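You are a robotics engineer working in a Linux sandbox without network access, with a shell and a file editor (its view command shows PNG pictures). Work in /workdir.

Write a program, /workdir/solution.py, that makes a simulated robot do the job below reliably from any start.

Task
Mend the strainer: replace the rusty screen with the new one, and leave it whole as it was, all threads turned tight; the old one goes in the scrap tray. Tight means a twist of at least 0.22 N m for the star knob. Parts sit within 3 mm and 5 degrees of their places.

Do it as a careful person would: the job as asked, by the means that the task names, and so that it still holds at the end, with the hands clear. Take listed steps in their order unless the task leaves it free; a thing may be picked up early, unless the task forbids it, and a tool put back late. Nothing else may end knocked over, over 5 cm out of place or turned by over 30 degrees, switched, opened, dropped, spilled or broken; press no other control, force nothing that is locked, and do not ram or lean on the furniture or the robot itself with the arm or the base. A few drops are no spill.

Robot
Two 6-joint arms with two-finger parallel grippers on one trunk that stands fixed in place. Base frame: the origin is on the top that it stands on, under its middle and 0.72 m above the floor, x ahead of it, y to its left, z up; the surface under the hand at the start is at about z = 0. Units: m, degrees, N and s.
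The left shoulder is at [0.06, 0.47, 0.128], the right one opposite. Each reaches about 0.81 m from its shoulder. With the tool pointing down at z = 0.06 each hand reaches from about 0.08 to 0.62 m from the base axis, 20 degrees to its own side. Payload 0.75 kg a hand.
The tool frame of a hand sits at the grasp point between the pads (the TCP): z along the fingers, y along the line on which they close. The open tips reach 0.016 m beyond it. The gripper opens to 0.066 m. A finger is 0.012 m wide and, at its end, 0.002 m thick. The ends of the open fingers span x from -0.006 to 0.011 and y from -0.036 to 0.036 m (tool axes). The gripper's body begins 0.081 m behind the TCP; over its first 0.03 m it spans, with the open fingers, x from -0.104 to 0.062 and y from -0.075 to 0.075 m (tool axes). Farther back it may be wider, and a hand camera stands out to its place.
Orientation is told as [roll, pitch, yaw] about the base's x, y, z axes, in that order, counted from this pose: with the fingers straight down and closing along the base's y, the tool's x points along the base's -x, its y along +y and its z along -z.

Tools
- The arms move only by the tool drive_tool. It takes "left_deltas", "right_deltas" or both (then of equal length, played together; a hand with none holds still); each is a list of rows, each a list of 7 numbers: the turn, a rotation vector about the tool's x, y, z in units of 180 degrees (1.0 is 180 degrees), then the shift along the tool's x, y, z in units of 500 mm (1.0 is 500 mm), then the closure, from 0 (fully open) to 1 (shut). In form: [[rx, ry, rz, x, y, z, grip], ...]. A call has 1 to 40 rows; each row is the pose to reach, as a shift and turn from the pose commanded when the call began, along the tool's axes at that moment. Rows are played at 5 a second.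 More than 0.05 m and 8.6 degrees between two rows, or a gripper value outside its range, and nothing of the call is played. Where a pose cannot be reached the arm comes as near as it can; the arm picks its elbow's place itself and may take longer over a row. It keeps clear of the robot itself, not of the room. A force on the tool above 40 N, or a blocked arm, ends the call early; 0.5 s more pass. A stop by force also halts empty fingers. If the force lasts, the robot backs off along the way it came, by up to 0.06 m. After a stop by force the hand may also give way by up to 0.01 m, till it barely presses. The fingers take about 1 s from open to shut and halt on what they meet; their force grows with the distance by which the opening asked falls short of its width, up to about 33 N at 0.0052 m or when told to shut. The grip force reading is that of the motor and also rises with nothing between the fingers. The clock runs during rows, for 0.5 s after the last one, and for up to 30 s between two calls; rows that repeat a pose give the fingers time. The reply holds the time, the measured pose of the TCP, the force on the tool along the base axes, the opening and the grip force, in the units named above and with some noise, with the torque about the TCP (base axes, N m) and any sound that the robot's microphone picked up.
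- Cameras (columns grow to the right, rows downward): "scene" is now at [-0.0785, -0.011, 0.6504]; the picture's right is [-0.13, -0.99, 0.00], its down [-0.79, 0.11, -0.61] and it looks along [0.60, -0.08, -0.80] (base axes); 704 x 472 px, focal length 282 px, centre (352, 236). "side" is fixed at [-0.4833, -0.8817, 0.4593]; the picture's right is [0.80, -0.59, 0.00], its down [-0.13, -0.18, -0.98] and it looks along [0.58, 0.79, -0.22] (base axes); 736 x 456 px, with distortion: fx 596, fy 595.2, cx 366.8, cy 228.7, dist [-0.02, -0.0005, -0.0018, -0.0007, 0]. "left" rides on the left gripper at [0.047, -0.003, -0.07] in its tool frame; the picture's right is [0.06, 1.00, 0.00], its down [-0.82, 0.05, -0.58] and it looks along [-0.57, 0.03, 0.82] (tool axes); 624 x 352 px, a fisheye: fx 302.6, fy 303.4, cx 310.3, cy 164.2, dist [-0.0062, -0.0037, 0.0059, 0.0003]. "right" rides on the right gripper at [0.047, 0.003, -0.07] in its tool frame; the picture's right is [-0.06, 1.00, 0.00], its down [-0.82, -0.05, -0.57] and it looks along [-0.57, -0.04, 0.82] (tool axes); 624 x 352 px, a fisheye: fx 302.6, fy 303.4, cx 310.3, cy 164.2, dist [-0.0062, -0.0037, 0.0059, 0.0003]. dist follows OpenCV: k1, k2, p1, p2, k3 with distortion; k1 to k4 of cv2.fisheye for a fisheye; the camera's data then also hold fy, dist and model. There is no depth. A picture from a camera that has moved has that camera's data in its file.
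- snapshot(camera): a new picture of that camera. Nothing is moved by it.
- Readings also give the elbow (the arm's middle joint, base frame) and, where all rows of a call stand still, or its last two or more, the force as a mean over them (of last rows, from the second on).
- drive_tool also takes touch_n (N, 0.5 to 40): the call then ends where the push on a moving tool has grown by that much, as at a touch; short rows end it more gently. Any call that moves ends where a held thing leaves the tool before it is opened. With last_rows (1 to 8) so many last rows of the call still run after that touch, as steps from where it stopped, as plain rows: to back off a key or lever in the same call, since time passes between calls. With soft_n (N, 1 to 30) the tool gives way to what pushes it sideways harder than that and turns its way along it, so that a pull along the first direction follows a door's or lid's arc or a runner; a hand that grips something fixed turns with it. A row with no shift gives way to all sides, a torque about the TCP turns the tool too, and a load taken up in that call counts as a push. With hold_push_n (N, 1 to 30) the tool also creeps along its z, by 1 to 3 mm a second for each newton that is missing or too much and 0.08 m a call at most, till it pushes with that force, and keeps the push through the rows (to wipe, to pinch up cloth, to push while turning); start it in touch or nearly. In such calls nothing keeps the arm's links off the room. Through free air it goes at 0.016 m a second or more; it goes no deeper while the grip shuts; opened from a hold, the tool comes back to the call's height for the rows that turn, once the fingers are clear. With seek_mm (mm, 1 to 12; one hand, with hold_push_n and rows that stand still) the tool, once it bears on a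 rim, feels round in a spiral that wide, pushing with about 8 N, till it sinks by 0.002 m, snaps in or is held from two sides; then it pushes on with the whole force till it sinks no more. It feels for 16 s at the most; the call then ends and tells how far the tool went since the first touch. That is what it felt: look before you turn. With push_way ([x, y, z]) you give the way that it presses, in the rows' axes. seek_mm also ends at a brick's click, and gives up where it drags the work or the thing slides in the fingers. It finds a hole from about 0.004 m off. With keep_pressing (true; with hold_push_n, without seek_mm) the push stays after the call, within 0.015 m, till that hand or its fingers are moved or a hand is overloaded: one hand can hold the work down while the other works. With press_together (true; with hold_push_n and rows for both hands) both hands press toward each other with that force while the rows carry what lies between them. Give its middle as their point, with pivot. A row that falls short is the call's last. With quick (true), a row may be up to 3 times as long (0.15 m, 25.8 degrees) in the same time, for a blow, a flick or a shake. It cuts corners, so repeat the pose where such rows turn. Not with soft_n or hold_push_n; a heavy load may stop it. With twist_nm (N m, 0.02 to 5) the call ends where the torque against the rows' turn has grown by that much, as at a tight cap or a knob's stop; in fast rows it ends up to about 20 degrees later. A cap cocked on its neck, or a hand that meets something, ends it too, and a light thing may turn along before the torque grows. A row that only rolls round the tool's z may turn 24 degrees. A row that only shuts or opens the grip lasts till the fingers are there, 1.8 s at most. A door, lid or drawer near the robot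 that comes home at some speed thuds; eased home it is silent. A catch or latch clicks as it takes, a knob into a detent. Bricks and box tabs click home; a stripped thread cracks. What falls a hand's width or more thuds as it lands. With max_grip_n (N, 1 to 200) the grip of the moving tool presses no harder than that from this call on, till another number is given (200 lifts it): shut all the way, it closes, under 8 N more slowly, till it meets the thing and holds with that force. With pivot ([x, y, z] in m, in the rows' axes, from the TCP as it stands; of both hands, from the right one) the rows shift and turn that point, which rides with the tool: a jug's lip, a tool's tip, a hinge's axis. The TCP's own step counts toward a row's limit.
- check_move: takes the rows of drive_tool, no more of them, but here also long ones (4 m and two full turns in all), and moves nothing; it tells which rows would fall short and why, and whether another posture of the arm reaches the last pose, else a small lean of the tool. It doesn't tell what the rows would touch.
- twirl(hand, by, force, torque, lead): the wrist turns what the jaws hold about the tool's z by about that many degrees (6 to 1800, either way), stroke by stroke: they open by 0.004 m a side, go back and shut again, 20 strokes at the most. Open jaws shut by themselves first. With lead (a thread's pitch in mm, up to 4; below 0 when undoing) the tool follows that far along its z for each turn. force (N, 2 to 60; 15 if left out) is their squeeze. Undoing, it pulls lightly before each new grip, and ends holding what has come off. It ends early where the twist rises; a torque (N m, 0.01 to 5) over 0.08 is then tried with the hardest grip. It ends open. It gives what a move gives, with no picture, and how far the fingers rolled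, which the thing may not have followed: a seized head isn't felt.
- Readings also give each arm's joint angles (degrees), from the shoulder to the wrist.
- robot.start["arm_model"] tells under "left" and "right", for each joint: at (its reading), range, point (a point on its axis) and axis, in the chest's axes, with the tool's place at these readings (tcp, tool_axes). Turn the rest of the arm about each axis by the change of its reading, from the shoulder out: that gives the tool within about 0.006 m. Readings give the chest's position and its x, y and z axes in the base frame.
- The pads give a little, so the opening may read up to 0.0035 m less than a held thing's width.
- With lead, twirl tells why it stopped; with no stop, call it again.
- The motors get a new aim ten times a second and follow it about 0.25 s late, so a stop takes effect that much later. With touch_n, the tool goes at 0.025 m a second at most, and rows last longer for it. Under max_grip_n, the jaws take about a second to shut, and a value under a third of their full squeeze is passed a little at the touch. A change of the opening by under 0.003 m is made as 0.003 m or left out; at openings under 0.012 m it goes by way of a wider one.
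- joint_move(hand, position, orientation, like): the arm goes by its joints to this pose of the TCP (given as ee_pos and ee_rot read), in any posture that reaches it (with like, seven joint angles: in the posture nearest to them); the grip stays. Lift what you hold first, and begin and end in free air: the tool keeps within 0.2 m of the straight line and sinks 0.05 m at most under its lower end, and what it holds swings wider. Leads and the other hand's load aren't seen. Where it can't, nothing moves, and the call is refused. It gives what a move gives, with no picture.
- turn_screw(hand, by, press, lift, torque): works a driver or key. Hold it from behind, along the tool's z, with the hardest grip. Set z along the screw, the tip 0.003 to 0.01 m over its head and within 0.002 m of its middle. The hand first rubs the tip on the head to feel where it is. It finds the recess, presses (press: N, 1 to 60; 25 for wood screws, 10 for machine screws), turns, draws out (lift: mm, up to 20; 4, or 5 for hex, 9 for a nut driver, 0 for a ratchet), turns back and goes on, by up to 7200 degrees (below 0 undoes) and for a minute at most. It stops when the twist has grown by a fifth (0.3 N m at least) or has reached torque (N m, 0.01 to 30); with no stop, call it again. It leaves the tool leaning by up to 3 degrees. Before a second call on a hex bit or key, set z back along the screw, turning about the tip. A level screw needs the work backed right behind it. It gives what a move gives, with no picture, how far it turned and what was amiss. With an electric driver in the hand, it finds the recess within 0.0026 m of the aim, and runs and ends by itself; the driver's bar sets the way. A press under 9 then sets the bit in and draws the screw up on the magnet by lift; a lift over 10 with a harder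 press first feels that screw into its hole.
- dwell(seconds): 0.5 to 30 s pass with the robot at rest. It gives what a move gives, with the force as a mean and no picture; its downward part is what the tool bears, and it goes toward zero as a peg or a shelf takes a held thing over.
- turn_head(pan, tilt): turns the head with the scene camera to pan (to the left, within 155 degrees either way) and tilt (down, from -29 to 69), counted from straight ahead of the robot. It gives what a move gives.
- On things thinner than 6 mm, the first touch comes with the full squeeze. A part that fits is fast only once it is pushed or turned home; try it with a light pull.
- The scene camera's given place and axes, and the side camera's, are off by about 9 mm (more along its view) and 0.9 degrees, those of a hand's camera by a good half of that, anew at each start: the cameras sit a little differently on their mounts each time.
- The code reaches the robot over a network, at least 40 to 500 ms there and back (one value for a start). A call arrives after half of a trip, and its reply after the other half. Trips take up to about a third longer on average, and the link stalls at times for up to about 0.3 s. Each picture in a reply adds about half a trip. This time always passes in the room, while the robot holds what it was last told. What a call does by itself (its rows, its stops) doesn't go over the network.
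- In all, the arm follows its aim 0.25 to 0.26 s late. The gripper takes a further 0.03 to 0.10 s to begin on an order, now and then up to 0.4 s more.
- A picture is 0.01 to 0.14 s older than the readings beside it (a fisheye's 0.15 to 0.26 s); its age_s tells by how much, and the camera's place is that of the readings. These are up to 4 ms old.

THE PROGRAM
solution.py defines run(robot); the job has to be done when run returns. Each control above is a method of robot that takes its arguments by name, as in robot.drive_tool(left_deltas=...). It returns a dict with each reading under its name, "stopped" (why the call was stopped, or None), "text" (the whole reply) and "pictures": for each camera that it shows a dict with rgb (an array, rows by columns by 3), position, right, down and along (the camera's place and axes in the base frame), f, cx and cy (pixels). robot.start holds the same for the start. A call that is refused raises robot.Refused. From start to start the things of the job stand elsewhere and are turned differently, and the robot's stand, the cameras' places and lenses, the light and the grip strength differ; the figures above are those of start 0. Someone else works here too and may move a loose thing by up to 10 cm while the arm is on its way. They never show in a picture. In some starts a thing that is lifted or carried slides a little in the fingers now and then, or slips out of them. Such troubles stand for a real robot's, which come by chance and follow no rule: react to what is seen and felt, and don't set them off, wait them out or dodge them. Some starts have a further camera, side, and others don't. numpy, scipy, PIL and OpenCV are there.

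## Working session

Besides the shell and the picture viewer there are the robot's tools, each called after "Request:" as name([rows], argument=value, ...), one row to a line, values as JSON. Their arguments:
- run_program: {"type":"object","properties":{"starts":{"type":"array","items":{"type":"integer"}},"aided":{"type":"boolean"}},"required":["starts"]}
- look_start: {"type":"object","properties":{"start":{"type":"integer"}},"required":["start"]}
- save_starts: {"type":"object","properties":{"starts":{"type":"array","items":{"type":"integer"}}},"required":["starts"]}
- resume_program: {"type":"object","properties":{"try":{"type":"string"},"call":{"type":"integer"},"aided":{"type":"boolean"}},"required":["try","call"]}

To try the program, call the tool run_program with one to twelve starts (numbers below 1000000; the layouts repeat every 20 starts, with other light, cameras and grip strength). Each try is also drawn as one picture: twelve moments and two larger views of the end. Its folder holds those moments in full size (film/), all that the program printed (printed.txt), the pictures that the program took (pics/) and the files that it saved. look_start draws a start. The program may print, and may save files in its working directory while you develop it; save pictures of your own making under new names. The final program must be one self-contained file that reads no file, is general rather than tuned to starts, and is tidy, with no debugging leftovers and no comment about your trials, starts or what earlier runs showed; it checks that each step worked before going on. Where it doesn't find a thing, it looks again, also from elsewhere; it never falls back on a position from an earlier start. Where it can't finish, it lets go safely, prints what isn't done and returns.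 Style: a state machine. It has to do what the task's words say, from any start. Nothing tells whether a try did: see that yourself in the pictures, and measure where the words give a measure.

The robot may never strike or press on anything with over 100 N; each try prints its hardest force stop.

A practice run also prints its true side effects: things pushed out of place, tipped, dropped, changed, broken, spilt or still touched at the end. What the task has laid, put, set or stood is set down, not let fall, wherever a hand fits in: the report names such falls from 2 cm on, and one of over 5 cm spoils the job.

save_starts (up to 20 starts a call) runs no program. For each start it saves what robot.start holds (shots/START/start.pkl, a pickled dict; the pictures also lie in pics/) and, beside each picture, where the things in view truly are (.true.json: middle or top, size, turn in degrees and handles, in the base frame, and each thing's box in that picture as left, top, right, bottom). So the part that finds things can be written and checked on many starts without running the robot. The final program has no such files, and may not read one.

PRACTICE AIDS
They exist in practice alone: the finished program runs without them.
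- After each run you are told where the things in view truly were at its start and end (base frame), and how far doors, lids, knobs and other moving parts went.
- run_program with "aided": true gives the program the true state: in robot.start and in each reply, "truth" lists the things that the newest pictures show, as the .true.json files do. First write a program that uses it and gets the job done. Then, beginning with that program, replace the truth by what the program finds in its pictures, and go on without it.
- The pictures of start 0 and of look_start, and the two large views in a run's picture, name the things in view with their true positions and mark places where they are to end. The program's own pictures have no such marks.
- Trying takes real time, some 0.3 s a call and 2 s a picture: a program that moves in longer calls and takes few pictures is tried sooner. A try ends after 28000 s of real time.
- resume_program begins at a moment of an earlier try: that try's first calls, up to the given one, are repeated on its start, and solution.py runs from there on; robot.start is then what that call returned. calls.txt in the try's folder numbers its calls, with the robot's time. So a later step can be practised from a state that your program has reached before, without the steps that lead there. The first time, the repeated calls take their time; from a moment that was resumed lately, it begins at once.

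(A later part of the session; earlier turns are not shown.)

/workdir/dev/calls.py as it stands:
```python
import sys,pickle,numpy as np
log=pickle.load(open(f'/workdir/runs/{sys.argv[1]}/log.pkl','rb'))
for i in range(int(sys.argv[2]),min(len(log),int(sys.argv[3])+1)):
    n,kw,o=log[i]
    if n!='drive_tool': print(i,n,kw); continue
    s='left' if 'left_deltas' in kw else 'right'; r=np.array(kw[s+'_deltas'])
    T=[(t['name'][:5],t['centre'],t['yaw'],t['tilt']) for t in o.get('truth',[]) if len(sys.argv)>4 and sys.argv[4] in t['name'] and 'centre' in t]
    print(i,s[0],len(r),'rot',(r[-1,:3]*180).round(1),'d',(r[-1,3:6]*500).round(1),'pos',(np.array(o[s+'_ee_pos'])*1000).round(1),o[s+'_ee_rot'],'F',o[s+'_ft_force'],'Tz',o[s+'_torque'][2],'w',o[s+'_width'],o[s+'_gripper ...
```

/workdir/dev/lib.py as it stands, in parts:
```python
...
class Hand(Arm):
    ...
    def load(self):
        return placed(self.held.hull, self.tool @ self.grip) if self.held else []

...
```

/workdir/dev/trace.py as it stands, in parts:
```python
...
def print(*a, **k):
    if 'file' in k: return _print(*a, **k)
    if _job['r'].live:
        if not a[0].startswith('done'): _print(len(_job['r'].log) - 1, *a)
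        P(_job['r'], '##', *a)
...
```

Request:
run_program(starts=[0,2,3,4,6,8,9,12], aided=true)

```text
start 0: the program ran to its end; ended at 345 s after 142 calls; force stops 0; side effects: none; picture: runs/018_start0/film.png
truly, at the start (base frame, m): new screen middle [0.294, 0.133, 0.034], turned -38.0 degrees; strainer cover middle [0.2, 0.1, 0.075], turned -90.0 degrees; clamp bar middle [0.2, 0.1, 0.1], turned -90.0 degrees; star knob middle [0.2, 0.156, 0.118], turned -90.0 degrees; star knob middle [0.2, 0.044, 0.118], turned -90.0 degrees; scrap tray top [0.29, -0.125, 0.004], turned -90.0 degrees; scrap tray middle [0.29, -0.125, 0.015], turned -90.0 degrees; leaflet middle [0.475, 0.19, 0.133], turned -89.0 degrees; burner cap middle [0.16, -0.26, 0.009], turned -102.0 degrees
truly, at the end (base frame, m): new screen middle [0.294, 0.133, 0.034], turned -38.0 degrees; strainer cover middle [-0.019, 0.139, 0.019], turned -75.0 degrees; clamp bar middle [0.201, 0.279, 0.007], turned -180.0 degrees; star knob middle [0.082, 0.199, 0.012], turned 45.0 degrees; star knob middle [0.085, 0.095, 0.012], turned -15.0 degrees; rusty screen middle [0.2, 0.1, 0.05], turned -90.0 degrees; scrap tray top [0.29, -0.125, 0.004], turned -90.0 degrees; burner cap middle [0.16, -0.26, 0.009], turned -102.0 degrees; leaflet middle [0.475, 0.19, 0.133], turned -89.0 degrees; scrap tray middle [0.29, -0.125, 0.015], turned -90.0 degrees
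125 trouble: the left hand finds no free way
130 trouble: the right hand cannot make out the strainer
132 trouble: the right hand cannot make out the strainer
133 trouble: the right arm cannot reach
134 trouble: the right arm cannot reach
135 trouble: the right arm cannot reach
137 trouble: the right hand cannot make out the strainer
139 trouble: the right hand cannot make out the strainer
139 not done: scrap the rusty screen; put in the new screen; put on the cover; put on the clamp bar; screw on the left star knob; screw on the right star knob; take the hands away
calls 143 clock 344.6 real 329 cpu 22

start 2: the program ran to its end; ended at 776 s after 213 calls; force stops 0; side effects: none; picture: runs/018_start2/film.png
truly, at the start (base frame, m): new screen middle [0.237, 0.174, 0.034], turned 94.0 degrees; strainer cover middle [0.1, 0.1, 0.075], turned -90.0 degrees; clamp bar middle [0.1, 0.1, 0.1], turned -90.0 degrees; star knob middle [0.1, 0.156, 0.118], turned -90.0 degrees; star knob middle [0.1, 0.044, 0.118], turned -90.0 degrees; scrap tray top [0.19, -0.125, 0.004], turned -90.0 degrees; leaflet middle [0.415, 0.122, 0.133], turned -78.0 degrees; burner cap middle [0.06, -0.26, 0.009], turned -102.0 degrees
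truly, at the end (base frame, m): new screen middle [0.237, 0.174, 0.034], turned 94.0 degrees; strainer cover middle [0.1, 0.1, 0.075], turned -90.0 degrees; clamp bar middle [0.1, 0.102, 0.127], turned -90.0 degrees; star knob middle [-0.018, 0.16, 0.012], turned -30.0 degrees; star knob middle [0.222, 0.081, 0.012], turned 149.0 degrees; scrap tray top [0.19, -0.125, 0.004], turned -90.0 degrees; burner cap middle [0.06, -0.26, 0.009], turned -102.0 degrees; scrap tray middle [0.19, -0.125, 0.015], turned -90.0 degrees; leaflet middle [0.415, 0.122, 0.133], turned -78.0 degrees
127 trouble: the left arm was stopped: stopped in row 1 (left hand): the held thing left the tool; the commanded pose is now the measured one
147 trouble: the left hand finds no free way
158 trouble: the left hand finds no free way
169 trouble: the left hand finds no free way
180 trouble: the left hand finds no free way
191 trouble: the left hand finds no free way
202 trouble: the left hand finds no free way
213 trouble: the left hand finds no free way
213 not done: lift off the clamp bar; lift off the cover; scrap the rusty screen; put in the new screen; put on the cover; put on the clamp bar; screw on the left star knob; screw on the right star knob; take the hands away
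calls 214 clock 775.5 real 896 cpu 358

start 3: the program ran to its end; ended at 374 s after 149 calls; force stops 0; side effects: none; picture: runs/018_start3/film.png
truly, at the start (base frame, m): new screen middle [0.143, 0.006, 0.034], turned 136.0 degrees; strainer cover middle [0.2, 0.1, 0.075], turned -90.0 degrees; clamp bar middle [0.2, 0.1, 0.1], turned -90.0 degrees; star knob middle [0.2, 0.156, 0.118], turned -90.0 degrees; star knob middle [0.2, 0.044, 0.118], turned -90.0 degrees; scrap tray top [0.29, -0.125, 0.004], turned -90.0 degrees; scrap tray middle [0.29, -0.125, 0.015], turned -90.0 degrees; leaflet middle [0.454, 0.208, 0.133], turned -102.0 degrees; burner cap middle [0.16, -0.26, 0.009], turned -102.0 degrees
truly, at the end (base frame, m): new screen middle [0.143, 0.006, 0.034], turned 136.0 degrees; strainer cover middle [-0.017, 0.159, 0.019], turned -90.0 degrees; clamp bar middle [0.201, 0.277, 0.007], turned -180.0 degrees; star knob middle [0.082, 0.198, 0.012], turned 104.0 degrees; star knob middle [0.082, 0.098, 0.012], turned -31.0 degrees; rusty screen middle [0.2, 0.1, 0.05], turned -90.0 degrees; scrap tray top [0.29, -0.125, 0.004], turned -90.0 degrees; burner cap middle [0.16, -0.26, 0.009], turned -102.0 degrees; leaflet middle [0.454, 0.208, 0.133], turned -102.0 degrees; scrap tray middle [0.29, -0.125, 0.015], turned -90.0 degrees
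132 trouble: the right hand cannot make out the strainer
134 trouble: the right hand cannot make out the strainer
136 trouble: the right hand cannot make out the strainer
138 trouble: the right hand cannot make out the strainer
140 trouble: the right hand cannot make out the strainer
142 trouble: the right hand cannot make out the strainer
144 trouble: the right hand cannot make out the strainer
146 trouble: the right hand cannot make out the strainer
146 not done: scrap the rusty screen; put in the new screen; put on the cover; put on the clamp bar; screw on the left star knob; screw on the right star knob; take the hands away
calls 150 clock 374.1 real 329 cpu 21

start 4: the program ran to its end; ended at 221 s after 113 calls; force stops 4, the hardest at 46 N; side effects: none; picture: runs/018_start4/film.png
truly, at the start (base frame, m): new screen middle [0.176, 0.016, 0.034], turned -131.0 degrees; strainer cover middle [0.1, 0.1, 0.075], turned -90.0 degrees; clamp bar middle [0.1, 0.1, 0.1], turned -90.0 degrees; star knob middle [0.1, 0.156, 0.118], turned -90.0 degrees; star knob middle [0.1, 0.044, 0.118], turned -90.0 degrees; scrap tray top [0.19, -0.125, 0.004], turned -90.0 degrees; leaflet middle [0.381, 0.197, 0.133], turned -94.0 degrees; burner cap middle [0.06, -0.26, 0.009], turned -102.0 degrees
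truly, at the end (base frame, m): new screen middle [0.176, 0.016, 0.034], turned -131.0 degrees; strainer cover middle [0.1, 0.1, 0.075], turned -90.0 degrees; clamp bar middle [0.099, 0.1, 0.1], turned -90.0 degrees; star knob middle [0.1, 0.156, 0.118], turned -88.0 degrees; star knob middle [0.1, 0.044, 0.118], turned -103.0 degrees; scrap tray top [0.19, -0.125, 0.004], turned -90.0 degrees; leaflet middle [0.381, 0.197, 0.133], turned -94.0 degrees; burner cap middle [0.06, -0.26, 0.009], turned -102.0 degrees; scrap tray middle [0.19, -0.125, 0.015], turned -90.0 degrees
25 trouble: the right star knob does not turn
37 trouble: the right star knob does not turn
50 trouble: the right star knob does not turn
61 trouble: the right star knob does not turn
75 trouble: the right star knob does not turn
87 trouble: the right star knob does not turn
98 trouble: the right star knob does not turn
110 trouble: the right star knob does not turn
110 not done: unscrew the right star knob; unscrew the left star knob; lift off the clamp bar; lift off the cover; scrap the rusty screen; put in the new screen; put on the cover; put on the clamp bar; screw on the left star knob; screw on the right star knob; take the hands away
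calls 114 clock 220.6 real 239 cpu 21

start 6: the program ran to its end; ended at 603 s after 276 calls; force stops 0; side effects: none; picture: runs/018_start6/film.png
truly, at the start (base frame, m): new screen middle [0.165, 0.168, 0.034], turned 9.0 degrees; strainer cover middle [0.1, 0.05, 0.075], turned -90.0 degrees; clamp bar middle [0.1, 0.05, 0.1], turned -90.0 degrees; star knob middle [0.1, 0.106, 0.118], turned -90.0 degrees; star knob middle [0.1, -0.006, 0.118], turned -90.0 degrees; scrap tray top [0.19, -0.175, 0.004], turned -90.0 degrees; leaflet middle [0.331, 0.158, 0.133], turned -83.0 degrees; burner cap middle [0.06, -0.31, 0.009], turned -102.0 degrees; scrap tray middle [0.19, -0.175, 0.015], turned -90.0 degrees
truly, at the end (base frame, m): new screen middle [0.099, 0.051, 0.05], turned -6.0 degrees; strainer cover middle [-0.121, 0.09, 0.019], turned -150.0 degrees; clamp bar middle [0.042, 0.229, 0.007], turned 0.0 degrees; star knob middle [-0.018, 0.13, 0.012], turned 165.0 degrees; star knob middle [0.041, -0.13, 0.012], turned -89.0 degrees; rusty screen middle [0.193, -0.173, 0.038], turned -105.0 degrees; scrap tray top [0.19, -0.175, 0.004], turned -90.0 degrees; burner cap middle [0.06, -0.31, 0.009], turned -102.0 degrees; scrap tray middle [0.19, -0.175, 0.015], turned -90.0 degrees; leaflet middle [0.331, 0.158, 0.133], turned -83.0 degrees
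34 trouble: the right star knob does not turn
235 trouble: the left hand finds no free way
241 trouble: the left hand finds no free way
244 trouble: the left hand finds no free way
250 trouble: the left hand finds no free way
256 trouble: the left hand finds no free way
262 trouble: the left hand finds no free way
268 trouble: the left hand finds no free way
274 trouble: the left hand finds no free way
274 not done: put on the cover; put on the clamp bar; screw on the left star knob; screw on the right star knob; take the hands away
276 trouble: the left hand finds no free way
calls 277 clock 603.2 real 548 cpu 60

start 8: the program ran to its end; ended at 901 s after 360 calls; force stops 0; side effects: none; picture: runs/018_start8/film.png
truly, at the start (base frame, m): new screen middle [0.232, 0.284, 0.034], turned 98.0 degrees; strainer cover middle [0.2, 0.0, 0.075], turned -90.0 degrees; clamp bar middle [0.2, 0.0, 0.1], turned -90.0 degrees; star knob middle [0.2, 0.056, 0.118], turned -90.0 degrees; star knob middle [0.2, -0.056, 0.118], turned -90.0 degrees; scrap tray top [0.29, -0.225, 0.004], turned -90.0 degrees; scrap tray middle [0.29, -0.225, 0.015], turned -90.0 degrees; leaflet middle [0.494, 0.037, 0.133], turned -93.0 degrees; burner cap middle [0.16, -0.36, 0.009], turned -102.0 degrees
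truly, at the end (base frame, m): new screen middle [0.201, 0.0, 0.05], turned 67.0 degrees; strainer cover middle [0.2, 0.0, 0.075], turned -60.0 degrees; clamp bar middle [0.2, 0.001, 0.1], turned 89.0 degrees; star knob middle [0.2, 0.056, 0.118], turned -97.0 degrees; star knob middle [0.2, -0.056, 0.119], turned -129.0 degrees; rusty screen middle [0.289, -0.223, 0.038], turned -120.0 degrees; scrap tray top [0.29, -0.225, 0.004], turned -90.0 degrees; burner cap middle [0.16, -0.36, 0.009], turned -102.0 degrees; scrap tray middle [0.29, -0.225, 0.015], turned -90.0 degrees
calls 361 clock 901.3 real 837 cpu 32

start 9: the program ran to its end; ended at 377 s after 155 calls; force stops 1, the hardest at 61 N; side effects: none; picture: runs/018_start9/film.png
truly, at the start (base frame, m): new screen middle [0.114, 0.105, 0.034], turned -67.0 degrees; strainer cover middle [0.2, 0.1, 0.075], turned -90.0 degrees; clamp bar middle [0.2, 0.1, 0.1], turned -90.0 degrees; star knob middle [0.2, 0.156, 0.118], turned -90.0 degrees; star knob middle [0.2, 0.044, 0.118], turned -90.0 degrees; scrap tray top [0.29, -0.125, 0.004], turned -90.0 degrees; scrap tray middle [0.29, -0.125, 0.015], turned -90.0 degrees; leaflet middle [0.506, 0.099, 0.133], turned -97.0 degrees; burner cap middle [0.16, -0.26, 0.009], turned -102.0 degrees
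truly, at the end (base frame, m): new screen middle [0.114, 0.105, 0.034], turned -67.0 degrees; strainer cover middle [-0.037, 0.217, 0.019], turned -135.0 degrees; clamp bar middle [0.339, 0.257, 0.007], turned -89.0 degrees; star knob middle [0.24, 0.277, 0.012], turned 135.0 degrees; star knob middle [0.061, 0.179, 0.012], turned -45.0 degrees; rusty screen middle [0.2, 0.1, 0.05], turned -90.0 degrees; scrap tray top [0.29, -0.125, 0.004], turned -90.0 degrees; scrap tray middle [0.29, -0.125, 0.015], turned -90.0 degrees; leaflet middle [0.506, 0.099, 0.133], turned -97.0 degrees; burner cap middle [0.16, -0.26, 0.009], turned -102.0 degrees
33 trouble: the right star knob does not turn
142 trouble: the right hand cannot make out the strainer
144 trouble: the right hand cannot make out the strainer
146 trouble: the right hand cannot make out the strainer
148 trouble: the right hand cannot make out the strainer
150 trouble: the right hand cannot make out the strainer
152 trouble: the right hand cannot make out the strainer
153 trouble: the right arm cannot reach
154 trouble: the right arm cannot reach
154 not done: scrap the rusty screen; put in the new screen; put on the cover; put on the clamp bar; screw on the left star knob; screw on the right star knob; take the hands away
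155 trouble: the right arm cannot reach
calls 156 clock 377.3 real 346 cpu 24

start 12: the program ran to its end; ended at 793 s after 324 calls; force stops 0; side effects: none; picture: runs/018_start12/film.png
truly, at the start (base frame, m): new screen middle [0.294, 0.024, 0.034], turned 110.0 degrees; strainer cover middle [0.2, 0.05, 0.075], turned -90.0 degrees; clamp bar middle [0.2, 0.05, 0.1], turned -90.0 degrees; star knob middle [0.2, 0.106, 0.118], turned -90.0 degrees; star knob middle [0.2, -0.006, 0.118], turned -90.0 degrees; scrap tray top [0.29, -0.175, 0.004], turned -90.0 degrees; scrap tray middle [0.29, -0.175, 0.015], turned -90.0 degrees; leaflet middle [0.493, 0.062, 0.133], turned -97.0 degrees; burner cap middle [0.16, -0.31, 0.009], turned -102.0 degrees
truly, at the end (base frame, m): new screen middle [0.201, 0.051, 0.05], turned 95.0 degrees; strainer cover middle [-0.021, 0.128, 0.019], turned -79.0 degrees; clamp bar middle [0.262, 0.231, 0.007], turned 0.0 degrees; star knob middle [0.101, 0.189, 0.012], turned 105.0 degrees; star knob middle [0.082, 0.091, 0.012], turned -120.0 degrees; rusty screen middle [0.291, -0.175, 0.038], turned -121.0 degrees; scrap tray top [0.29, -0.175, 0.004], turned -90.0 degrees; burner cap middle [0.16, -0.31, 0.009], turned -102.0 degrees; scrap tray middle [0.29, -0.175, 0.015], turned -90.0 degrees
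132 trouble: the left hand finds no free way
200 trouble: the left hand finds no free way
217 trouble: the left hand finds no free way
233 trouble: the left hand finds no free way
250 trouble: the left hand finds no free way
268 trouble: the left hand finds no free way
284 trouble: the left hand finds no free way
301 trouble: the left hand finds no free way
319 trouble: the left hand finds no free way
319 not done: put on the cover; put on the clamp bar; screw on the left star knob; screw on the right star knob; take the hands away
324 trouble: the left hand finds no free way
calls 325 clock 793.3 real 800 cpu 120
```

View /workdir/runs/018_start8/film.png

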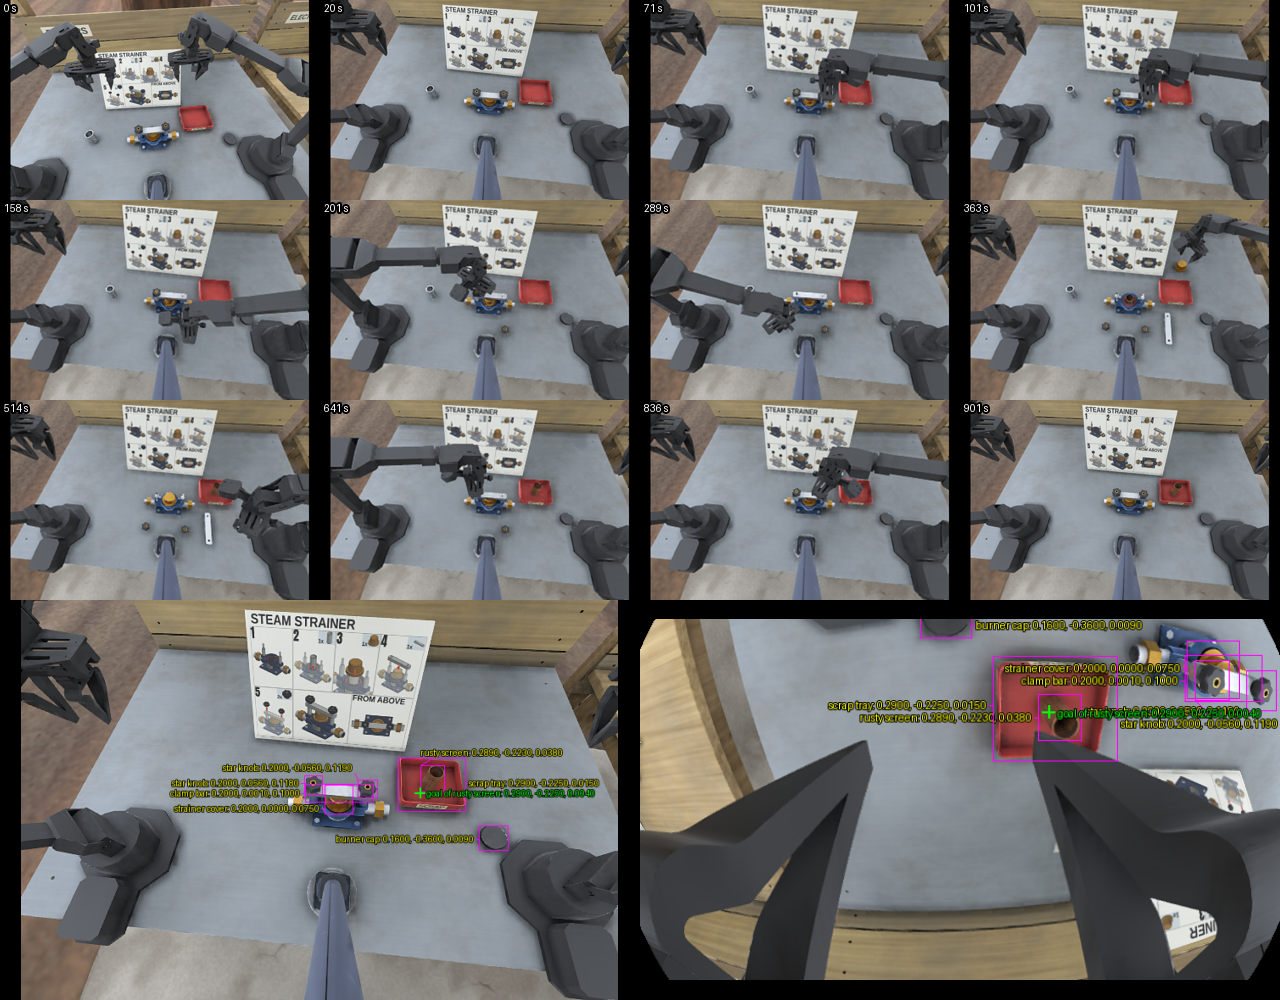

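```bash
cd /workdir && sed -n '/done: put on the clamp bar/,$p' runs/018_start8/trace.txt | cut -c1-190 | grep -v "sight\|confirm" | sed 's/\[\[.*//'
```

```text
228 t571 ## done: put on the clamp bar
229 t577 right go [ -18.4 -349.9  330. ] h0.1 l180.0 off [-5.3 -3.6  6.7] w 0.0446
231 t584 left go [-144.4  140.3  110.6] h-60.0 l180.0 off [-1.6  0.7 -3. ] w 0.066
234 t588 left go [-118.5   97.1   53. ] h-74.7 l180.0 off [ 0.3 -0.6 -0.5] w 0.051
238 t595 settle 2 [ 0.3  0.6 -0.8]
239 t597 sink [1.3 0.  0.3] F [0.6, -1.0, 3.2]
242 t601 lift left star knob grip [ 0.2 -0.3 19.4] h-30.1 l179.6 w 0.0312
242 t601 sweep [-233.   97.]
243 t608 left go [ -0.1  56.2 159.4] h96.9 l179.6 off [-0.5  0.2  0.3] w 0.0312
244 t608 regauge True [-0.4 -0.2 19.8] h-30.1 l179.2 part [ -1.6  56.9 139.6] h126.7 l0.9 
250 t622 settle 5 [ 0.3 -0.2  0.6]
251 t625 in seat [ 0.4  0.3 -1. ] F [1.0, -0.7, 7.3] 
254 t634 tug True [  0.1  56.4 132.4] h156.9 l179.6
258 t645 twist 0.07 yaw 157.7 [ -0.4  56.3 132.3] [-2.7, 9.8, -0.3]  
261 t655 twist 0.05 yaw 159.2 [  1.1  56.  131.6] [1.3, 1.1, -0.8]  
264 t666 twist 0.05 yaw 159.0 [  0.3  56.  130.8] [-2.6, 9.4, -0.4]  
267 t676 twist 0.06 yaw 159.0 [  1.2  55.6 130.3] [0.4, 0.8, 2.0]  
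272 t689 twist 0.01 yaw 157.8 [  1.1  56.2 129.4] [4.0, -7.3, -2.1]  
278 t709 twist 0.06 yaw 157.3 [  0.4  56.4 126.5] [-2.9, 4.9, 1.0]  
281 t718 twist -0.21 yaw 35.2 [  0.9  56.2 126. ] [-0.2, 4.2, -3.6] stopped in row 12 (left hand): the torque grew by the amount asked; the commande 
282 t719 twist 0.15 yaw 34.6 [  0.9  56.3 126. ] [0.5, -4.9, 2.9]  
283 t720 twist 0.26 yaw 33.0 [  0.9  56.3 126. ] [-1.6, 1.3, -3.0]  
284 t721 twist 0.33 yaw 31.1 [  1.   56.3 125.9] [-0.9, 0.4, -3.0]  
285 t723 twist 0.3 yaw 29.3 [  1.   56.3 125.9] [0.2, -1.8, 2.2]  
286 t724 twist 0.33 yaw 27.7 [  1.   56.2 125.9] [2.3, -2.9, 5.7]  
287 t725 twist 0.33 yaw 25.4 [  1.   56.3 125.9] [-1.5, 2.9, -3.9]  
288 t727 twist 0.49 yaw 24.0 [  1.   56.3 125.9] [-2.2, 4.4, -3.7]  
289 t728 twist 0.49 yaw 22.3 [  1.1  56.3 125.9] [1.7, -6.6, 8.0]  
291 t732 ## done: screw on the left star knob
292 t737 left go [-19.6 370.1 330. ] h0.1 l180.0 off [-6.8  3.5  1.6] w 0.0498
294 t744 right go [-142.9 -122.   110.5] h60.0 l180.0 off [-3.2  1.6 -2.5] w 0.0656
297 t749 right go [-117.4  -79.5   52.9] h90.1 l180.0 off [ 0.4  0.7 -0.6] w 0.0506
301 t756 settle 2 [-0.   0.1  0.3]
302 t758 sink [ 1.4 -0.2 -0.4] F [0.0, 2.1, 3.5]
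305 t762 lift right star knob grip [-0.5  0.  18.4] h90.2 l179.8 w 0.031
305 t762 sweep [-93. 237.]
306 t770 right go [  0.3 -55.6 158.4] h-122.8 l179.8 off [-1.4  0.5 -1.7] w 0.031
307 t770 regauge True [-0.9 -0.  18.9] h90.2 l179.8 part [ -2.1 -55.6 137.8] h147.1 l0.4 
313 t784 settle 5 [-0.1  0.2 -0.1]
314 t786 in seat [-0.3 -0.1 -0.8] F [0.0, 2.3, 5.9] 
317 t794 tug True [ -0.1 -55.7 131.4] h-62.7 l179.7
322 t807 twist 0.04 yaw -61.8 [  0.1 -56.  131.8] [-3.3, -10.8, 0.3]  
327 t821 twist 0.08 yaw -62.5 [  0.7 -57.2 129.3] [0.0, -1.0, 5.5]  
331 t832 twist 0.09 yaw -62.4 [ -0.5 -55.4 132.9] [0.5, 1.5, -2.3]  
335 t843 twist 0.02 yaw -62.5 [  0.3 -56.2 126.1] [-1.8, -5.2, 0.2]  
339 t854 twist 0.04 yaw -62.0 [ -0.  -55.  128.7] [2.4, 5.8, -0.6]  
346 t877 twist -0.17 yaw -50.0 [  0.6 -56.3 125.6] [-1.2, -1.1, -2.6] stopped in row 9 (right hand): the torque grew by the amount asked; the commande 
347 t879 twist 0.19 yaw -50.0 [  0.6 -56.3 125.6] [-0.9, -3.8, -0.4]  
348 t880 twist 0.19 yaw -52.1 [  0.6 -56.3 125.6] [-1.0, -2.7, 0.5]  
349 t881 twist 0.26 yaw -53.8 [  0.5 -56.3 125.6] [1.2, 2.9, 1.2]  
350 t883 twist 0.19 yaw -55.9 [  0.5 -56.3 125.6] [1.0, 2.4, 2.0]  
351 t884 twist 0.28 yaw -57.8 [  0.5 -56.4 125.6] [0.2, -0.2, -1.1]  
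352 t885 twist 0.29 yaw -59.8 [  0.5 -56.4 125.6] [0.0, 0.0, -0.9]  
353 t886 twist 0.41 yaw -61.4 [  0.5 -56.4 125.6] [0.5, 0.4, -0.2]  
354 t888 twist 0.38 yaw -63.3 [  0.4 -56.4 125.6] [0.7, 1.2, -1.1]  
355 t889 twist 0.4 yaw -65.2 [  0.4 -56.4 125.6] [0.2, 1.1, -0.6]  
356 t890 twist 0.38 yaw -67.1 [  0.4 -56.4 125.6] [-0.5, -5.0, -2.6]  
357 t892 twist 0.44 yaw -69.1 [  0.4 -56.4 125.6] [-1.1, -4.5, -3.8]  
359 t895 ## done: screw on the right star knob
360 t901 right go [ -18.4 -349.9  330. ] h0.1 l180.0 off [ 4.3 -5.1  2.7] w 0.0498
360 t901 ## done: take the hands away
```

```bash
cd /workdir && head -24 runs/018_start4/trace.txt | cut -c1-170; python3 dev/calls.py 018_start4 20 26 knob | cut -c1-330; echo; python3 dev/calls.py 018_start6 28 34 knob | cut -c1-330; echo; python3 dev/calls.py 018_start9 26 33 knob | cut -c1-330
```

```text
6 t5 spot scrap tray [  92.9 -227.1    0. ] h-0.0 l0.0 0.89
7 t5 spot leaflet [288.1  97.9   0. ] h-3.0 l0.0 0.88
8 t5 spot new screen [ 78.6 -85.8   0. ] h-0.0 l0.0 0.28
8 t5 ## done: look over the bench
9 t28 left go [-30.   0. 240.] h-0.0 l180.0 off [-0.8 -1.2 -7.6] w 0.0661
10 t28 sight True (180, 0.92) nudge [-0. -0.  0.]
11 t32 left go [-34.5  59.7 240. ] h-60.0 l180.0 off [ 0.8  0.3 -1.7] w 0.0661
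12 t32 sight True (203, 0.89) nudge [-0.1  1.3  0.2]
13 t37 left go [ 45.5  26.2 190. ] h-150.0 l180.0 off [ 1.5 -1.4 -3.9] w 0.0661
14 t37 sight True (170, 0.87) nudge [1.2 0.7 0.1]
15 t41 left go [ 34.5 -59.7 190. ] h120.0 l180.0 off [ 0.6 -0.  -5.3] w 0.0661
16 t41 sight True (205, 0.89) nudge [ 1.3 -1.5  0.4]
18 t45 left go [  8.7 -61.  179.9] h150.0 l180.0 off [-0.4  1.4 -1.4] w 0.0661
19 t45 sight True (136, 0.84) nudge [0.8 0.6 0.6]
19 t45 sweep [-132.   83.]
21 t52 left go [  0.  -56.  159.9] h-90.0 l180.0 off [-0.8 -0.9 -1.2] w 0.0511
22 t52 sight True (84, 0.98) nudge [-2.4  0.8  1.7]
23 t54 settle 0 [ 0.4  0.  -1.7]
24 t56 sink [ 0.6 -0.6  0.3] F [0.3, -2.7, 3.6]
25 t59 ## trouble: the right star knob does not turn
29 t65 left go [ -8.7 -61.  179.9] h30.0 l180.0 off [ 2.5 -0.  -0.1] w 0.0661
30 t65 sight True (106, 0.84) nudge [-0.4 -1.7  0.7]
30 t65 sweep [-132.   83.]
32 t72 left go [  0.  -56.  159.9] h-100.0 l180.0 off [ 0.3 -0.8  3.1] w 0.0511
20 l 2 rot [ 0. -0.  0.] d [ 0. -0.  0.] pos [109.2  50.5 171.1] [0.7, -3.9, 149.5] F [0.6, -2.5, 4.1] Tz -0.03 w 0.0511 0.1  ('star ', [0.1, 0.156, 0.118], -90.0, 0) ('star ', [0.1, 0.044, 0.118], -90.0, 0)
21 l 21 rot [ 1.000e-01  4.000e-01 -1.202e+02] d [-6.7  1.5 20.3] pos [100.   52.3 153. ] [-3.4, 1.4, -90.4] F [-0.1, -0.7, 3.9] Tz 0.0 w 0.0511 0.1  ('star ', [0.1, 0.156, 0.118], -90.0, 0) ('star ', [0.1, 0.044, 0.118], -90.0, 0)
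22 snapshot {'camera': 'left'}
23 l 8 rot [ 0.6  0.2 -0.4] d [-0.1  5.7 -0.2] pos [105.4  52.3 151.3] [-4.0, 1.8, -90.1] F [0.1, 2.2, 1.4] Tz -0.02 w 0.0511 0.0  ('star ', [0.1, 0.156, 0.118], -90.0, 0) ('star ', [0.1, 0.044, 0.118], -90.0, 0)
24 l 7 rot [-0.1  0.  -0.5] d [-1.4  2.  33.3] pos [105.8  51.2 119.9] [-3.9, 1.9, -89.6] F [0.3, -2.7, 3.6] Tz -0.01 w 0.0511 0.1  ('star ', [0.1, 0.156, 0.118], -90.0, 0) ('star ', [0.1, 0.044, 0.118], -90.0, 0)
25 l 8 rot [  -0.    0. -120.] d [0. 0. 0.] pos [132.6  66.2 117.4] [4.9, -1.1, 25.5] F [0.6, 2.5, -1.2] Tz -0.03 w 0.0 25.5 stopped in row 8 (left hand): the force on the tool passed its limit a ('star ', [0.1, 0.156, 0.118], -90.0, 0) ('star ', [0.1, 0.044, 0.118], -102.0, 0)
26 l 2 rot [-0. -0.  0.] d [0. 0. 0.] pos [135.1  66.7 117.8] [4.8, -1.4, 26.1] F [1.1, 2.9, -1.7] Tz -0.03 w 0.05 0.0  ('star ', [0.1, 0.156, 0.118], -90.0, 0) ('star ', [0.1, 0.044, 0.118], -102.0, 0)

28 r 3 rot [-0. -0. -0.] d [0.1 0.1 3. ] pos [110.6 -15.3 124.1] [-1.5, -3.3, -40.6] F [-0.6, 3.2, 4.6] Tz -0.02 w 0.051 0.0  ('star ', [0.1, 0.106, 0.118], -90.0, 0) ('star ', [0.1, -0.006, 0.118], -90.0, 0)
29 r 14 rot [  0.  -0. 120.] d [0. 0. 0.] pos [111.2 -15.  124.1] [3.5, 0.6, -161.2] F [-0.3, 2.4, 9.1] Tz -0.07 w 0.031 33.3  ('star ', [0.1, 0.106, 0.118], -90.0, 0) ('star ', [0.1, -0.006, 0.119], 140.0, 0)
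30 r 13 rot [  -0.    0. -120.] d [ 0. -0.  0.] pos [ 82.1 -13.8 120.1] [-3.3, -1.4, -36.3] F [-16.0, 5.7, 4.1] Tz 0.43 w 0.0467 0.0  ('star ', [0.1, 0.106, 0.118], -89.0, 0) ('star ', [0.1, -0.006, 0.119], 140.0, 0)
31 r 2 rot [-2.   1.4  0.7] d [ -2.5   1.2 -24.5] pos [111.1 -15.9 126.6] [-1.6, -3.5, -40.8] F [-0.2, 4.8, -2.1] Tz 0.02 w 0.0482 0.1  ('star ', [0.1, 0.106, 0.118], -89.0, 0) ('star ', [0.1, -0.006, 0.119], 117.0, 0)
32 r 2 rot [ 1.9 -1.1 -0.8] d [ 3.5 -1.7 20.3] pos [111.5 -14.1 126.6] [-1.1, -3.1, -40.4] F [0.8, 3.1, 4.1] Tz -0.04 w 0.0482 0.0  ('star ', [0.1, 0.106, 0.118], -89.0, 0) ('star ', [0.1, -0.006, 0.119], 117.0, 0)
33 r 2 rot [ 0.4 -0.2  0.3] d [ 0.2 -1.  -0.8] pos [111.1 -14.6 125.8] [-1.3, -3.2, -40.4] F [1.0, -4.5, -0.1] Tz 0.02 w 0.0482 0.0  ('star ', [0.1, 0.106, 0.118], -89.0, 0) ('star ', [0.1, -0.006, 0.119], 117.0, 0)
34 r 14 rot [  0.  -0. 120.] d [0. 0. 0.] pos [109.4 -15.8 125.2] [4.0, 0.1, -161.6] F [-1.4, -10.4, -0.8] Tz -0.04 w 0.0355 33.1  ('star ', [0.1, 0.106, 0.118], -89.0, 0) ('star ', [0.1, -0.006, 0.12], -5.0, 0)

26 l 7 rot [-0. -0. -0.] d [-0.3 -2.  33.3] pos [194.7  35.5 130.8] [2.2, 2.2, 153.3] F [-0.5, -0.8, 4.5] Tz 0.05 w 0.0509 0.0  ('star ', [0.2, 0.156, 0.118], -90.0, 0) ('star ', [0.2, 0.044, 0.118], -90.0, 0)
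27 l 2 rot [-0.  -0.   0.2] d [-1.6  1.4  2. ] pos [194.9  35.2 128.2] [2.4, 2.4, 153.1] F [0.3, -0.8, 4.7] Tz 0.02 w 0.0509 0.1  ('star ', [0.2, 0.156, 0.118], -90.0, 0) ('star ', [0.2, 0.044, 0.118], -90.0, 0)
28 l 14 rot [  0.  -0. 120.] d [-0.  0.  0.] pos [193.5  34.7 127.2] [-3.0, 0.9, 31.9] F [-1.5, 2.8, 2.6] Tz -0.09 w 0.031 32.7  ('star ', [0.2, 0.156, 0.118], -90.0, 0) ('star ', [0.2, 0.044, 0.119], 149.0, 0)
29 l 13 rot [  -0.    0. -120.] d [-0. -0. -0.] pos [161.9  32.4 123.4] [2.9, -1.6, 155.3] F [-22.5, 9.5, 11.7] Tz 0.99 w 0.0486 1.9  ('star ', [0.2, 0.156, 0.118], -90.0, 0) ('star ', [0.2, 0.044, 0.119], 149.0, 0)
30 l 3 rot [-1.9  2.1 -0.2] d [  4.2   0.9 -23.5] pos [161.8  33.5 123.4] [2.7, -1.7, 153.6] F [-22.7, 10.0, -13.3] Tz 0.77 w 0.048 0.2  ('star ', [0.2, 0.156, 0.118], -90.0, 0) ('star ', [0.2, 0.044, 0.119], 149.0, 0)
31 l 3 rot [-0.4  0.7  0.1] d [ 3.3  0.1 -3. ] pos [161.9  33.6 123.6] [2.7, -1.7, 153.6] F [-24.3, 15.8, -15.6] Tz 0.8 w 0.048 0.0  ('star ', [0.2, 0.156, 0.118], -90.0, 0) ('star ', [0.2, 0.044, 0.119], 149.0, 0)
32 l 3 rot [-0.4  0.6  0.1] d [ 3.3  0.1 -2.9] pos [162.   33.6 123.9] [2.7, -1.7, 153.6] F [-26.7, 14.1, -14.7] Tz 0.87 w 0.0483 0.5  ('star ', [0.2, 0.156, 0.118], -90.0, 0) ('star ', [0.2, 0.044, 0.119], 148.0, 0)
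33 l 14 rot [ -0.  -0. 120.] d [-0. -0.  0.] pos [162.9  36.9 123.4] [2.3, -2.5, 154.4] F [-2.0, 1.5, 0.1] Tz -0.05 w 0.0445 1.3 stopped in row 1 (left hand): the force on the tool passed its limit a ('star ', [0.2, 0.156, 0.118], -90.0, 0) ('star ', [0.2, 0.044, 0.119], 148.0, 0)
```

```bash
cd /workdir && python3 - <<'E'
import pickle,numpy as np
np.set_printoptions(precision=3,suppress=True,linewidth=200)
for run,a,b in (('018_start4',24,26),('018_start9',27,33),('018_start6',28,32)):
    log=pickle.load(open(f'runs/{run}/log.pkl','rb'))
    print(run)
    for i in range(a,b+1):
        n,kw,o=log[i]
        s='left' if 'left_deltas' in kw else 'right'
        print(i,o['clock'],o[s+'_joint angles'],o[s+'_ee_pos'],len(kw[s+'_deltas']),[l for l in o['text'].split('\n') if not l.startswith(('left_','right_','chest','head','clock'))])
log=pickle.load(open(f'runs/018_start9/log.pkl','rb'))
print(np.array(log[29][1]['left_deltas']))
E
grep -n "" runs/018_start9/calls.txt | sed -n 28,32p | cut -c1-200
```

```text
018_start4
24 56.3 [82.0, 16.1, 0.0, 89.5, 3.7, 76.8, -8.4] [0.1058, 0.0512, 0.1199] 7 ["left joints allow a turn about the tool's z of: [160.0, -180.0]"]
25 59.2 [79.7, 15.9, 0.0, 90.3, 0.2, 78.8, 105.2] [0.1326, 0.0662, 0.1174] 8 ["left joints allow a turn about the tool's z of: [280.0, -70.0]", 'stops so far: 1, the hardest at 45 N', 'stopped in row 8 (left hand): the force on the tool passed its limit at 45 N (the readings are from after the stop); the commanded pose is now the measured one']
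26 60.8 [79.5, 15.9, 0.0, 90.2, 0.0, 78.8, 105.6] [0.1351, 0.0667, 0.1178] 2 ["left joints allow a turn about the tool's z of: [280.0, -70.0]", 'stops so far: 1, the hardest at 45 N']
018_start9
27 66.1 [72.8, 18.4, 0.0, 84.4, -0.1, 73.9, -134.2] [0.1949, 0.0352, 0.1282] 2 ["left joints allow a turn about the tool's z of: [40.0, -310.0]"]
28 70.0 [72.9, 18.5, 0.0, 84.3, 0.1, 74.0, 104.8] [0.1935, 0.0347, 0.1272] 14 ["left joints allow a turn about the tool's z of: [280.0, -70.0]"]
29 73.5 [75.5, 18.9, 0.0, 84.6, 3.1, 75.3, -129.9] [0.1619, 0.0324, 0.1234] 13 ["left joints allow a turn about the tool's z of: [40.0, -310.0]"]
30 74.9 [75.5, 18.8, 0.0, 84.7, 3.1, 75.6, -131.6] [0.1618, 0.0335, 0.1234] 3 ["left joints allow a turn about the tool's z of: [40.0, -310.0]"]
31 76.2 [75.5, 18.8, 0.0, 84.7, 3.1, 75.6, -131.7] [0.1619, 0.0336, 0.1236] 3 ["left joints allow a turn about the tool's z of: [40.0, -310.0]"]
32 77.5 [75.5, 18.8, 0.0, 84.6, 3.1, 75.6, -131.7] [0.162, 0.0336, 0.1239] 3 ["left joints allow a turn about the tool's z of: [40.0, -310.0]"]
33 78.5 [75.1, 18.8, 0.0, 84.7, 3.5, 76.4, -131.3] [0.1629, 0.0369, 0.1234] 14 ["left joints allow a turn about the tool's z of: [40.0, -300.0]", 'stops so far: 1, the hardest at 61 N', 'stopped in row 1 (left hand): the force on the tool passed its limit at 61 N (the readings are from after the stop); the commanded pose is now the measured one']
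018_start6
28 60.7 [84.5, 23.3, 0.0, 77.5, -1.8, 82.2, 125.4] [0.1106, -0.0153, 0.1241] 3 ["right joints allow a turn about the tool's z of: [50.0, -300.0]"]
29 64.5 [84.4, 23.3, 0.0, 77.6, -2.0, 82.0, -114.0] [0.1112, -0.015, 0.1241] 14 ["right joints allow a turn about the tool's z of: [290.0, -60.0]"]
30 67.9 [86.9, 23.7, 0.0, 77.8, 0.6, 82.0, 123.1] [0.0821, -0.0138, 0.1201] 13 ["right joints allow a turn about the tool's z of: [50.0, -300.0]"]
31 68.9 [84.4, 23.3, 0.0, 77.1, -1.8, 82.9, 125.5] [0.1111, -0.0159, 0.1266] 2 ["right joints allow a turn about the tool's z of: [50.0, -300.0]"]
32 69.9 [84.4, 23.2, 0.0, 77.2, -1.9, 82.2, 125.1] [0.1115, -0.0141, 0.1266] 2 ["right joints allow a turn about the tool's z of: [50.0, -300.0]"]
[[ 0.     0.    -0.    -0.    -0.    -0.     0.273]
 [ 0.     0.    -0.    -0.    -0.    -0.     0.273]
 [ 0.     0.     0.121 -0.    -0.    -0.     0.273]
 [ 0.     0.     0.242 -0.    -0.    -0.     0.273]
 [ 0.     0.     0.364 -0.    -0.    -0.     0.273]
 [ 0.     0.     0.485 -0.    -0.    -0.     0.273]
 [ 0.     0.     0.606 -0.    -0.    -0.     0.273]
 [ 0.     0.     0.727 -0.    -0.    -0.     0.273]
 [ 0.    -0.     0.848 -0.    -0.    -0.     0.273]
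 [ 0.    -0.     0.97  -0.    -0.    -0.     0.273]
 [-0.     0.    -0.909 -0.    -0.    -0.     0.273]
 [-0.     0.    -0.788 -0.    -0.    -0.     0.273]
 [-0.     0.    -0.667 -0.    -0.    -0.     0.273]]
28:28 70.0 s drive_tool
29:29 73.5 s drive_tool
30:30 74.9 s drive_tool
31:31 76.2 s drive_tool
32:32 77.5 s drive_tool
```

```bash
cd /workdir && python3 dev/calls.py 018_start4 27 112 knob | grep -v snapshot | awk '$0 ~ /d \[-?0\. +-?0\. +-?0\. *\]|d \[ ?-?0\. +-?0\. +-?0\.\]/' | sed "s/('star ', \[0.1, 0.156, 0.118\], -[0-9.]*, 0)//" | cut -c1-260; grep -n "sight\|sink" runs/018_start4/trace.txt | cut -c1-120 | head -30; ls runs/018_start4/film
```

```text
28 l 2 rot [0. 0. 0.] d [ 0. -0.  0.] pos [131.9  68.5 169.5] [4.4, -0.2, 25.8] F [0.0, 0.9, -5.8] Tz 0.01 w 0.0661 0.1   ('star ', [0.1, 0.044, 0.118], -102.0, 0)
31 l 2 rot [-0. -0.  0.] d [ 0. -0.  0.] pos [ 96.6  46.7 174.8] [3.3, 3.4, 30.1] F [0.2, 2.0, 1.2] Tz -0.03 w 0.0511 0.1   ('star ', [0.1, 0.044, 0.118], -102.0, 0)
37 l 11 rot [  -0.   -0. -180.] d [0. 0. 0.] pos [132.4  65.  120.2] [4.0, -0.7, 23.7] F [1.0, 0.3, 0.7] Tz 0.02 w 0.0 25.6 stopped in row 10 (left hand): the force on the tool passed its limit   ('star ', [0.1, 0.044, 0.118], -102.0, 0)
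38 l 2 rot [-0. -0.  0.] d [-0. -0.  0.] pos [133.5  64.  120.2] [3.7, -0.8, 23.6] F [2.9, 0.4, 0.2] Tz -0.02 w 0.0504 0.1   ('star ', [0.1, 0.044, 0.118], -102.0, 0)
40 l 2 rot [-0. -0.  0.] d [0. 0. 0.] pos [130.8  64.9 167.2] [3.6, 0.1, 22.2] F [0.2, 2.8, -5.2] Tz 0.0 w 0.0661 0.0   ('star ', [0.1, 0.044, 0.118], -102.0, 0)
43 l 2 rot [0. 0. 0.] d [ 0. -0.  0.] pos [ 94.7  47.1 174.7] [3.1, 2.7, 29.2] F [-0.2, 10.9, -4.0] Tz -0.05 w 0.0511 0.0   ('star ', [0.1, 0.044, 0.118], -102.0, 0)
50 l 11 rot [  -0.   -0. -180.] d [0. 0. 0.] pos [132.1  70.5 120.8] [3.9, -2.7, 50.8] F [-0.3, -1.9, 1.4] Tz 0.01 w 0.0 25.8 stopped in row 11 (left hand): the held thing left the tool; the comma  ('star ', [0.1, 0.044, 0.118], -107.0, 0)
51 l 2 rot [ 0. -0.  0.] d [0. 0. 0.] pos [141.2  70.3 121.7] [3.1, -3.1, 51.2] F [6.4, 2.3, -3.1] Tz -0.01 w 0.0493 0.0   ('star ', [0.1, 0.044, 0.118], -107.0, 0)
53 l 2 rot [ 0.  0. -0.] d [0. 0. 0.] pos [140.2  72.3 163.9] [3.6, -3.2, 50.1] F [0.6, -4.3, -4.3] Tz 0.03 w 0.0661 0.1   ('star ', [0.1, 0.044, 0.118], -107.0, 0)
56 l 2 rot [-0.  0.  0.] d [0. 0. 0.] pos [ 96.5  48.4 173.1] [3.3, 2.2, 29.8] F [-1.1, 10.2, -2.7] Tz 0.01 w 0.0511 0.0   ('star ', [0.1, 0.044, 0.118], -107.0, 0)
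61 l 11 rot [  -0.   -0. -180.] d [ 0. -0.  0.] pos [117.9  44.  118.8] [-1.6, 1.0, -36.8] F [6.2, -22.1, -12.4] Tz 0.59 w 0.029 32.8 stopped in row 8 (left hand): the arm was blocked; the commanded pose   ('star ', [0.1, 0.044, 0.118], -91.0, 0)
62 l 2 rot [-0.  0.  0.] d [-0. -0.  0.] pos [110.   50.2 118.1] [-0.6, 2.7, -42.0] F [1.4, -6.7, 2.1] Tz 0.03 w 0.05 0.1   ('star ', [0.1, 0.044, 0.118], -93.0, 0)
64 l 2 rot [ 0. -0. -0.] d [-0. -0.  0.] pos [102.6  58.3 164.2] [-0.9, 5.7, -47.7] F [0.3, -3.5, -3.6] Tz 0.05 w 0.0661 0.1   ('star ', [0.1, 0.044, 0.118], -93.0, 0)
67 l 2 rot [-0. -0.  0.] d [ 0. -0.  0.] pos [ 95.4  68.2 175.8] [-2.2, 4.7, -64.8] F [2.7, -12.2, 2.8] Tz -0.05 w 0.0511 0.1   ('star ', [0.1, 0.044, 0.118], -93.0, 0)
75 l 8 rot [  -0.    0. -120.] d [0. 0. 0.] pos [118.4  44.3 120.3] [-1.7, 1.1, -35.4] F [5.0, -20.4, -9.7] Tz 0.5 w 0.0287 33.1 stopped in row 7 (left hand): the arm was blocked; the commanded pose   ('star ', [0.1, 0.044, 0.118], -86.0, 0)
76 l 2 rot [-0. -0. -0.] d [0. 0. 0.] pos [111.6  49.1 119.2] [-1.2, 2.4, -40.9] F [1.1, -6.1, 0.8] Tz 0.02 w 0.0497 0.0   ('star ', [0.1, 0.044, 0.118], -88.0, 0)
78 l 2 rot [ 0. -0.  0.] d [ 0. -0.  0.] pos [110.8  48.7 164.3] [-2.1, 4.0, -41.6] F [-0.1, -0.3, -4.1] Tz 0.04 w 0.0658 0.1   ('star ', [0.1, 0.044, 0.118], -88.0, 0)
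81 l 2 rot [0. 0. 0.] d [-0. -0. -0.] pos [ 96.   58.  176.3] [-1.2, 4.0, -30.1] F [1.4, -12.4, 2.8] Tz 0.0 w 0.0508 0.1   ('star ', [0.1, 0.044, 0.118], -88.0, 0)
87 l 8 rot [  -0.    0. -120.] d [ 0. -0. -0.] pos [117.8  43.8 120. ] [-1.7, 1.2, -38.6] F [5.8, -19.0, -7.1] Tz 0.54 w 0.0283 32.9 stopped in row 7 (left hand): the arm was blocked; the commanded pose   ('star ', [0.1, 0.044, 0.118], -85.0, 0)
88 l 2 rot [-0.  0. -0.] d [-0. -0.  0.] pos [110.4  49.2 119.2] [-0.8, 2.7, -41.8] F [1.5, -7.1, 1.3] Tz 0.01 w 0.0504 0.0   ('star ', [0.1, 0.044, 0.118], -85.0, 0)
90 l 2 rot [-0.  0.  0.] d [0. 0. 0.] pos [109.6  49.5 163.4] [-1.0, 4.2, -40.2] F [-1.0, -0.5, -6.2] Tz 0.05 w 0.0661 0.0   ('star ', [0.1, 0.044, 0.118], -85.0, 0)
93 l 2 rot [-0.  0.  0.] d [ 0.  0. -0.] pos [ 95.7  57.7 176.2] [-0.8, 4.0, -27.9] F [1.4, -12.5, 3.4] Tz -0.05 w 0.0511 0.1   ('star ', [0.1, 0.044, 0.118], -85.0, 0)
98 l 8 rot [  -0.   -0. -120.] d [ 0. -0.  0.] pos [132.   66.5 118.8] [4.4, -0.8, 27.7] F [0.9, -2.5, 2.2] Tz 0.01 w 0.0 26.2 stopped in row 8 (left hand): the force on the tool passed its limit a  ('star ', [0.1, 0.044, 0.118], -100.0, 0)
99 l 2 rot [-0.  0. -0.] d [0. 0. 0.] pos [134.3  64.8 119.2] [3.8, -0.7, 27.7] F [3.9, -3.1, 0.1] Tz -0.01 w 0.0493 0.1   ('star ', [0.1, 0.044, 0.118], -100.0, 0)
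101 l 2 rot [ 0. -0. -0.] d [-0.  0.  0.] pos [138.4  58.8 164.4] [1.6, 0.2, 31.8] F [-0.1, -0.6, -5.5] Tz 0.02 w 0.0661 0.1   ('star ', [0.1, 0.044, 0.118], -100.0, 0)
104 l 2 rot [-0. -0.  0.] d [ 0. -0. -0.] pos [100.6  42.1 174.4] [1.9, 3.0, 34.5] F [-1.2, 10.9, -4.0] Tz -0.01 w 0.0511 0.1   ('star ', [0.1, 0.044, 0.118], -100.0, 0)
110 l 11 rot [  -0.   -0. -180.] d [0. 0. 0.] pos [131.9  65.9 120.9] [4.4, -1.0, 27.7] F [-0.9, 3.4, -1.6] Tz -0.06 w 0.0 26.0 stopped in row 11 (left hand): the force on the tool passed its limit   ('star ', [0.1, 0.044, 0.118], -103.0, 0)
111 l 2 rot [ 0. -0.  0.] d [ 0. -0.  0.] pos [134.4  66.2 120.9] [4.3, -1.2, 28.6] F [1.2, 3.6, -2.3] Tz -0.03 w 0.05 0.0   ('star ', [0.1, 0.044, 0.118], -103.0, 0)
6:10 t28 sight True (180, 0.92) nudge [-0. -0.  0.]
8:12 t32 sight True (203, 0.89) nudge [-0.1  1.3  0.2]
10:14 t37 sight True (170, 0.87) nudge [1.2 0.7 0.1]
12:16 t41 sight True (205, 0.89) nudge [ 1.3 -1.5  0.4]
14:19 t45 sight True (136, 0.84) nudge [0.8 0.6 0.6]
17:22 t52 sight True (84, 0.98) nudge [-2.4  0.8  1.7]
19:24 t56 sink [ 0.6 -0.6  0.3] F [0.3, -2.7, 3.6]
22:30 t65 sight True (106, 0.84) nudge [-0.4 -1.7  0.7]
25:33 t72 sight True (49, 0.94) nudge [-1.1  0.6  0.4]
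27:36 t79 sink [ 0.2 -0.9  1.4] F [-1.1, -1.9, 4.0]
30:42 t88 sight True (109, 0.85) nudge [-0.4 -1.4  0.7]
33:45 t95 sight True (51, 0.96) nudge [-0.7  0.8  0.2]
35:49 t104 sink [0.5 0.7 0.5] F [0.4, -1.1, 4.1]
38:55 t114 sight True (102, 0.82) nudge [-0.2 -1.4  0.8]
41:58 t121 sight True (52, 0.96) nudge [-0.6  0.4  0.6]
43:60 t126 sink [-0.1  0.   0.1] F [0.3, -0.7, 3.8]
46:66 t134 sight True (68, 0.97) nudge [-0.5  0.  -0.3]
49:69 t138 sight True (53, 0.95) nudge [-0.6  0.5  0.2]
51:72 t145 sink [-0.2  1.2  0.9] F [0.3, -2.6, 4.3]
54:80 t155 sight True (87, 0.92) nudge [-1.1 -0.   0.3]
57:83 t160 sight True (52, 0.95) nudge [-0.7  0.6  0.1]
59:86 t167 sink [0.2 0.6 0.1] F [0.1, -2.1, 4.7]
62:92 t175 sight True (87, 0.93) nudge [-0.6 -0.1  0.1]
65:95 t180 sight True (53, 0.98) nudge [-0.9  0.4  0.3]
67:97 t185 sink [ 0.2  0.6 -0.5] F [-0.1, -2.0, 5.3]
70:103 t195 sight True (111, 0.87) nudge [-0.1 -1.2  0.4]
73:106 t202 sight True (45, 1.0) nudge [-0.2  0.5  0.3]
75:109 t208 sink [ 0.  -0.6  0.9] F [0.7, -2.2, 4.3]
00_0s.png
01_12s.png
02_22s.png
03_43s.png
04_66s.png
05_79s.png
06_102s.png
07_116s.png
08_141s.png
09_169s.png
10_192s.png
11_221s.png
```

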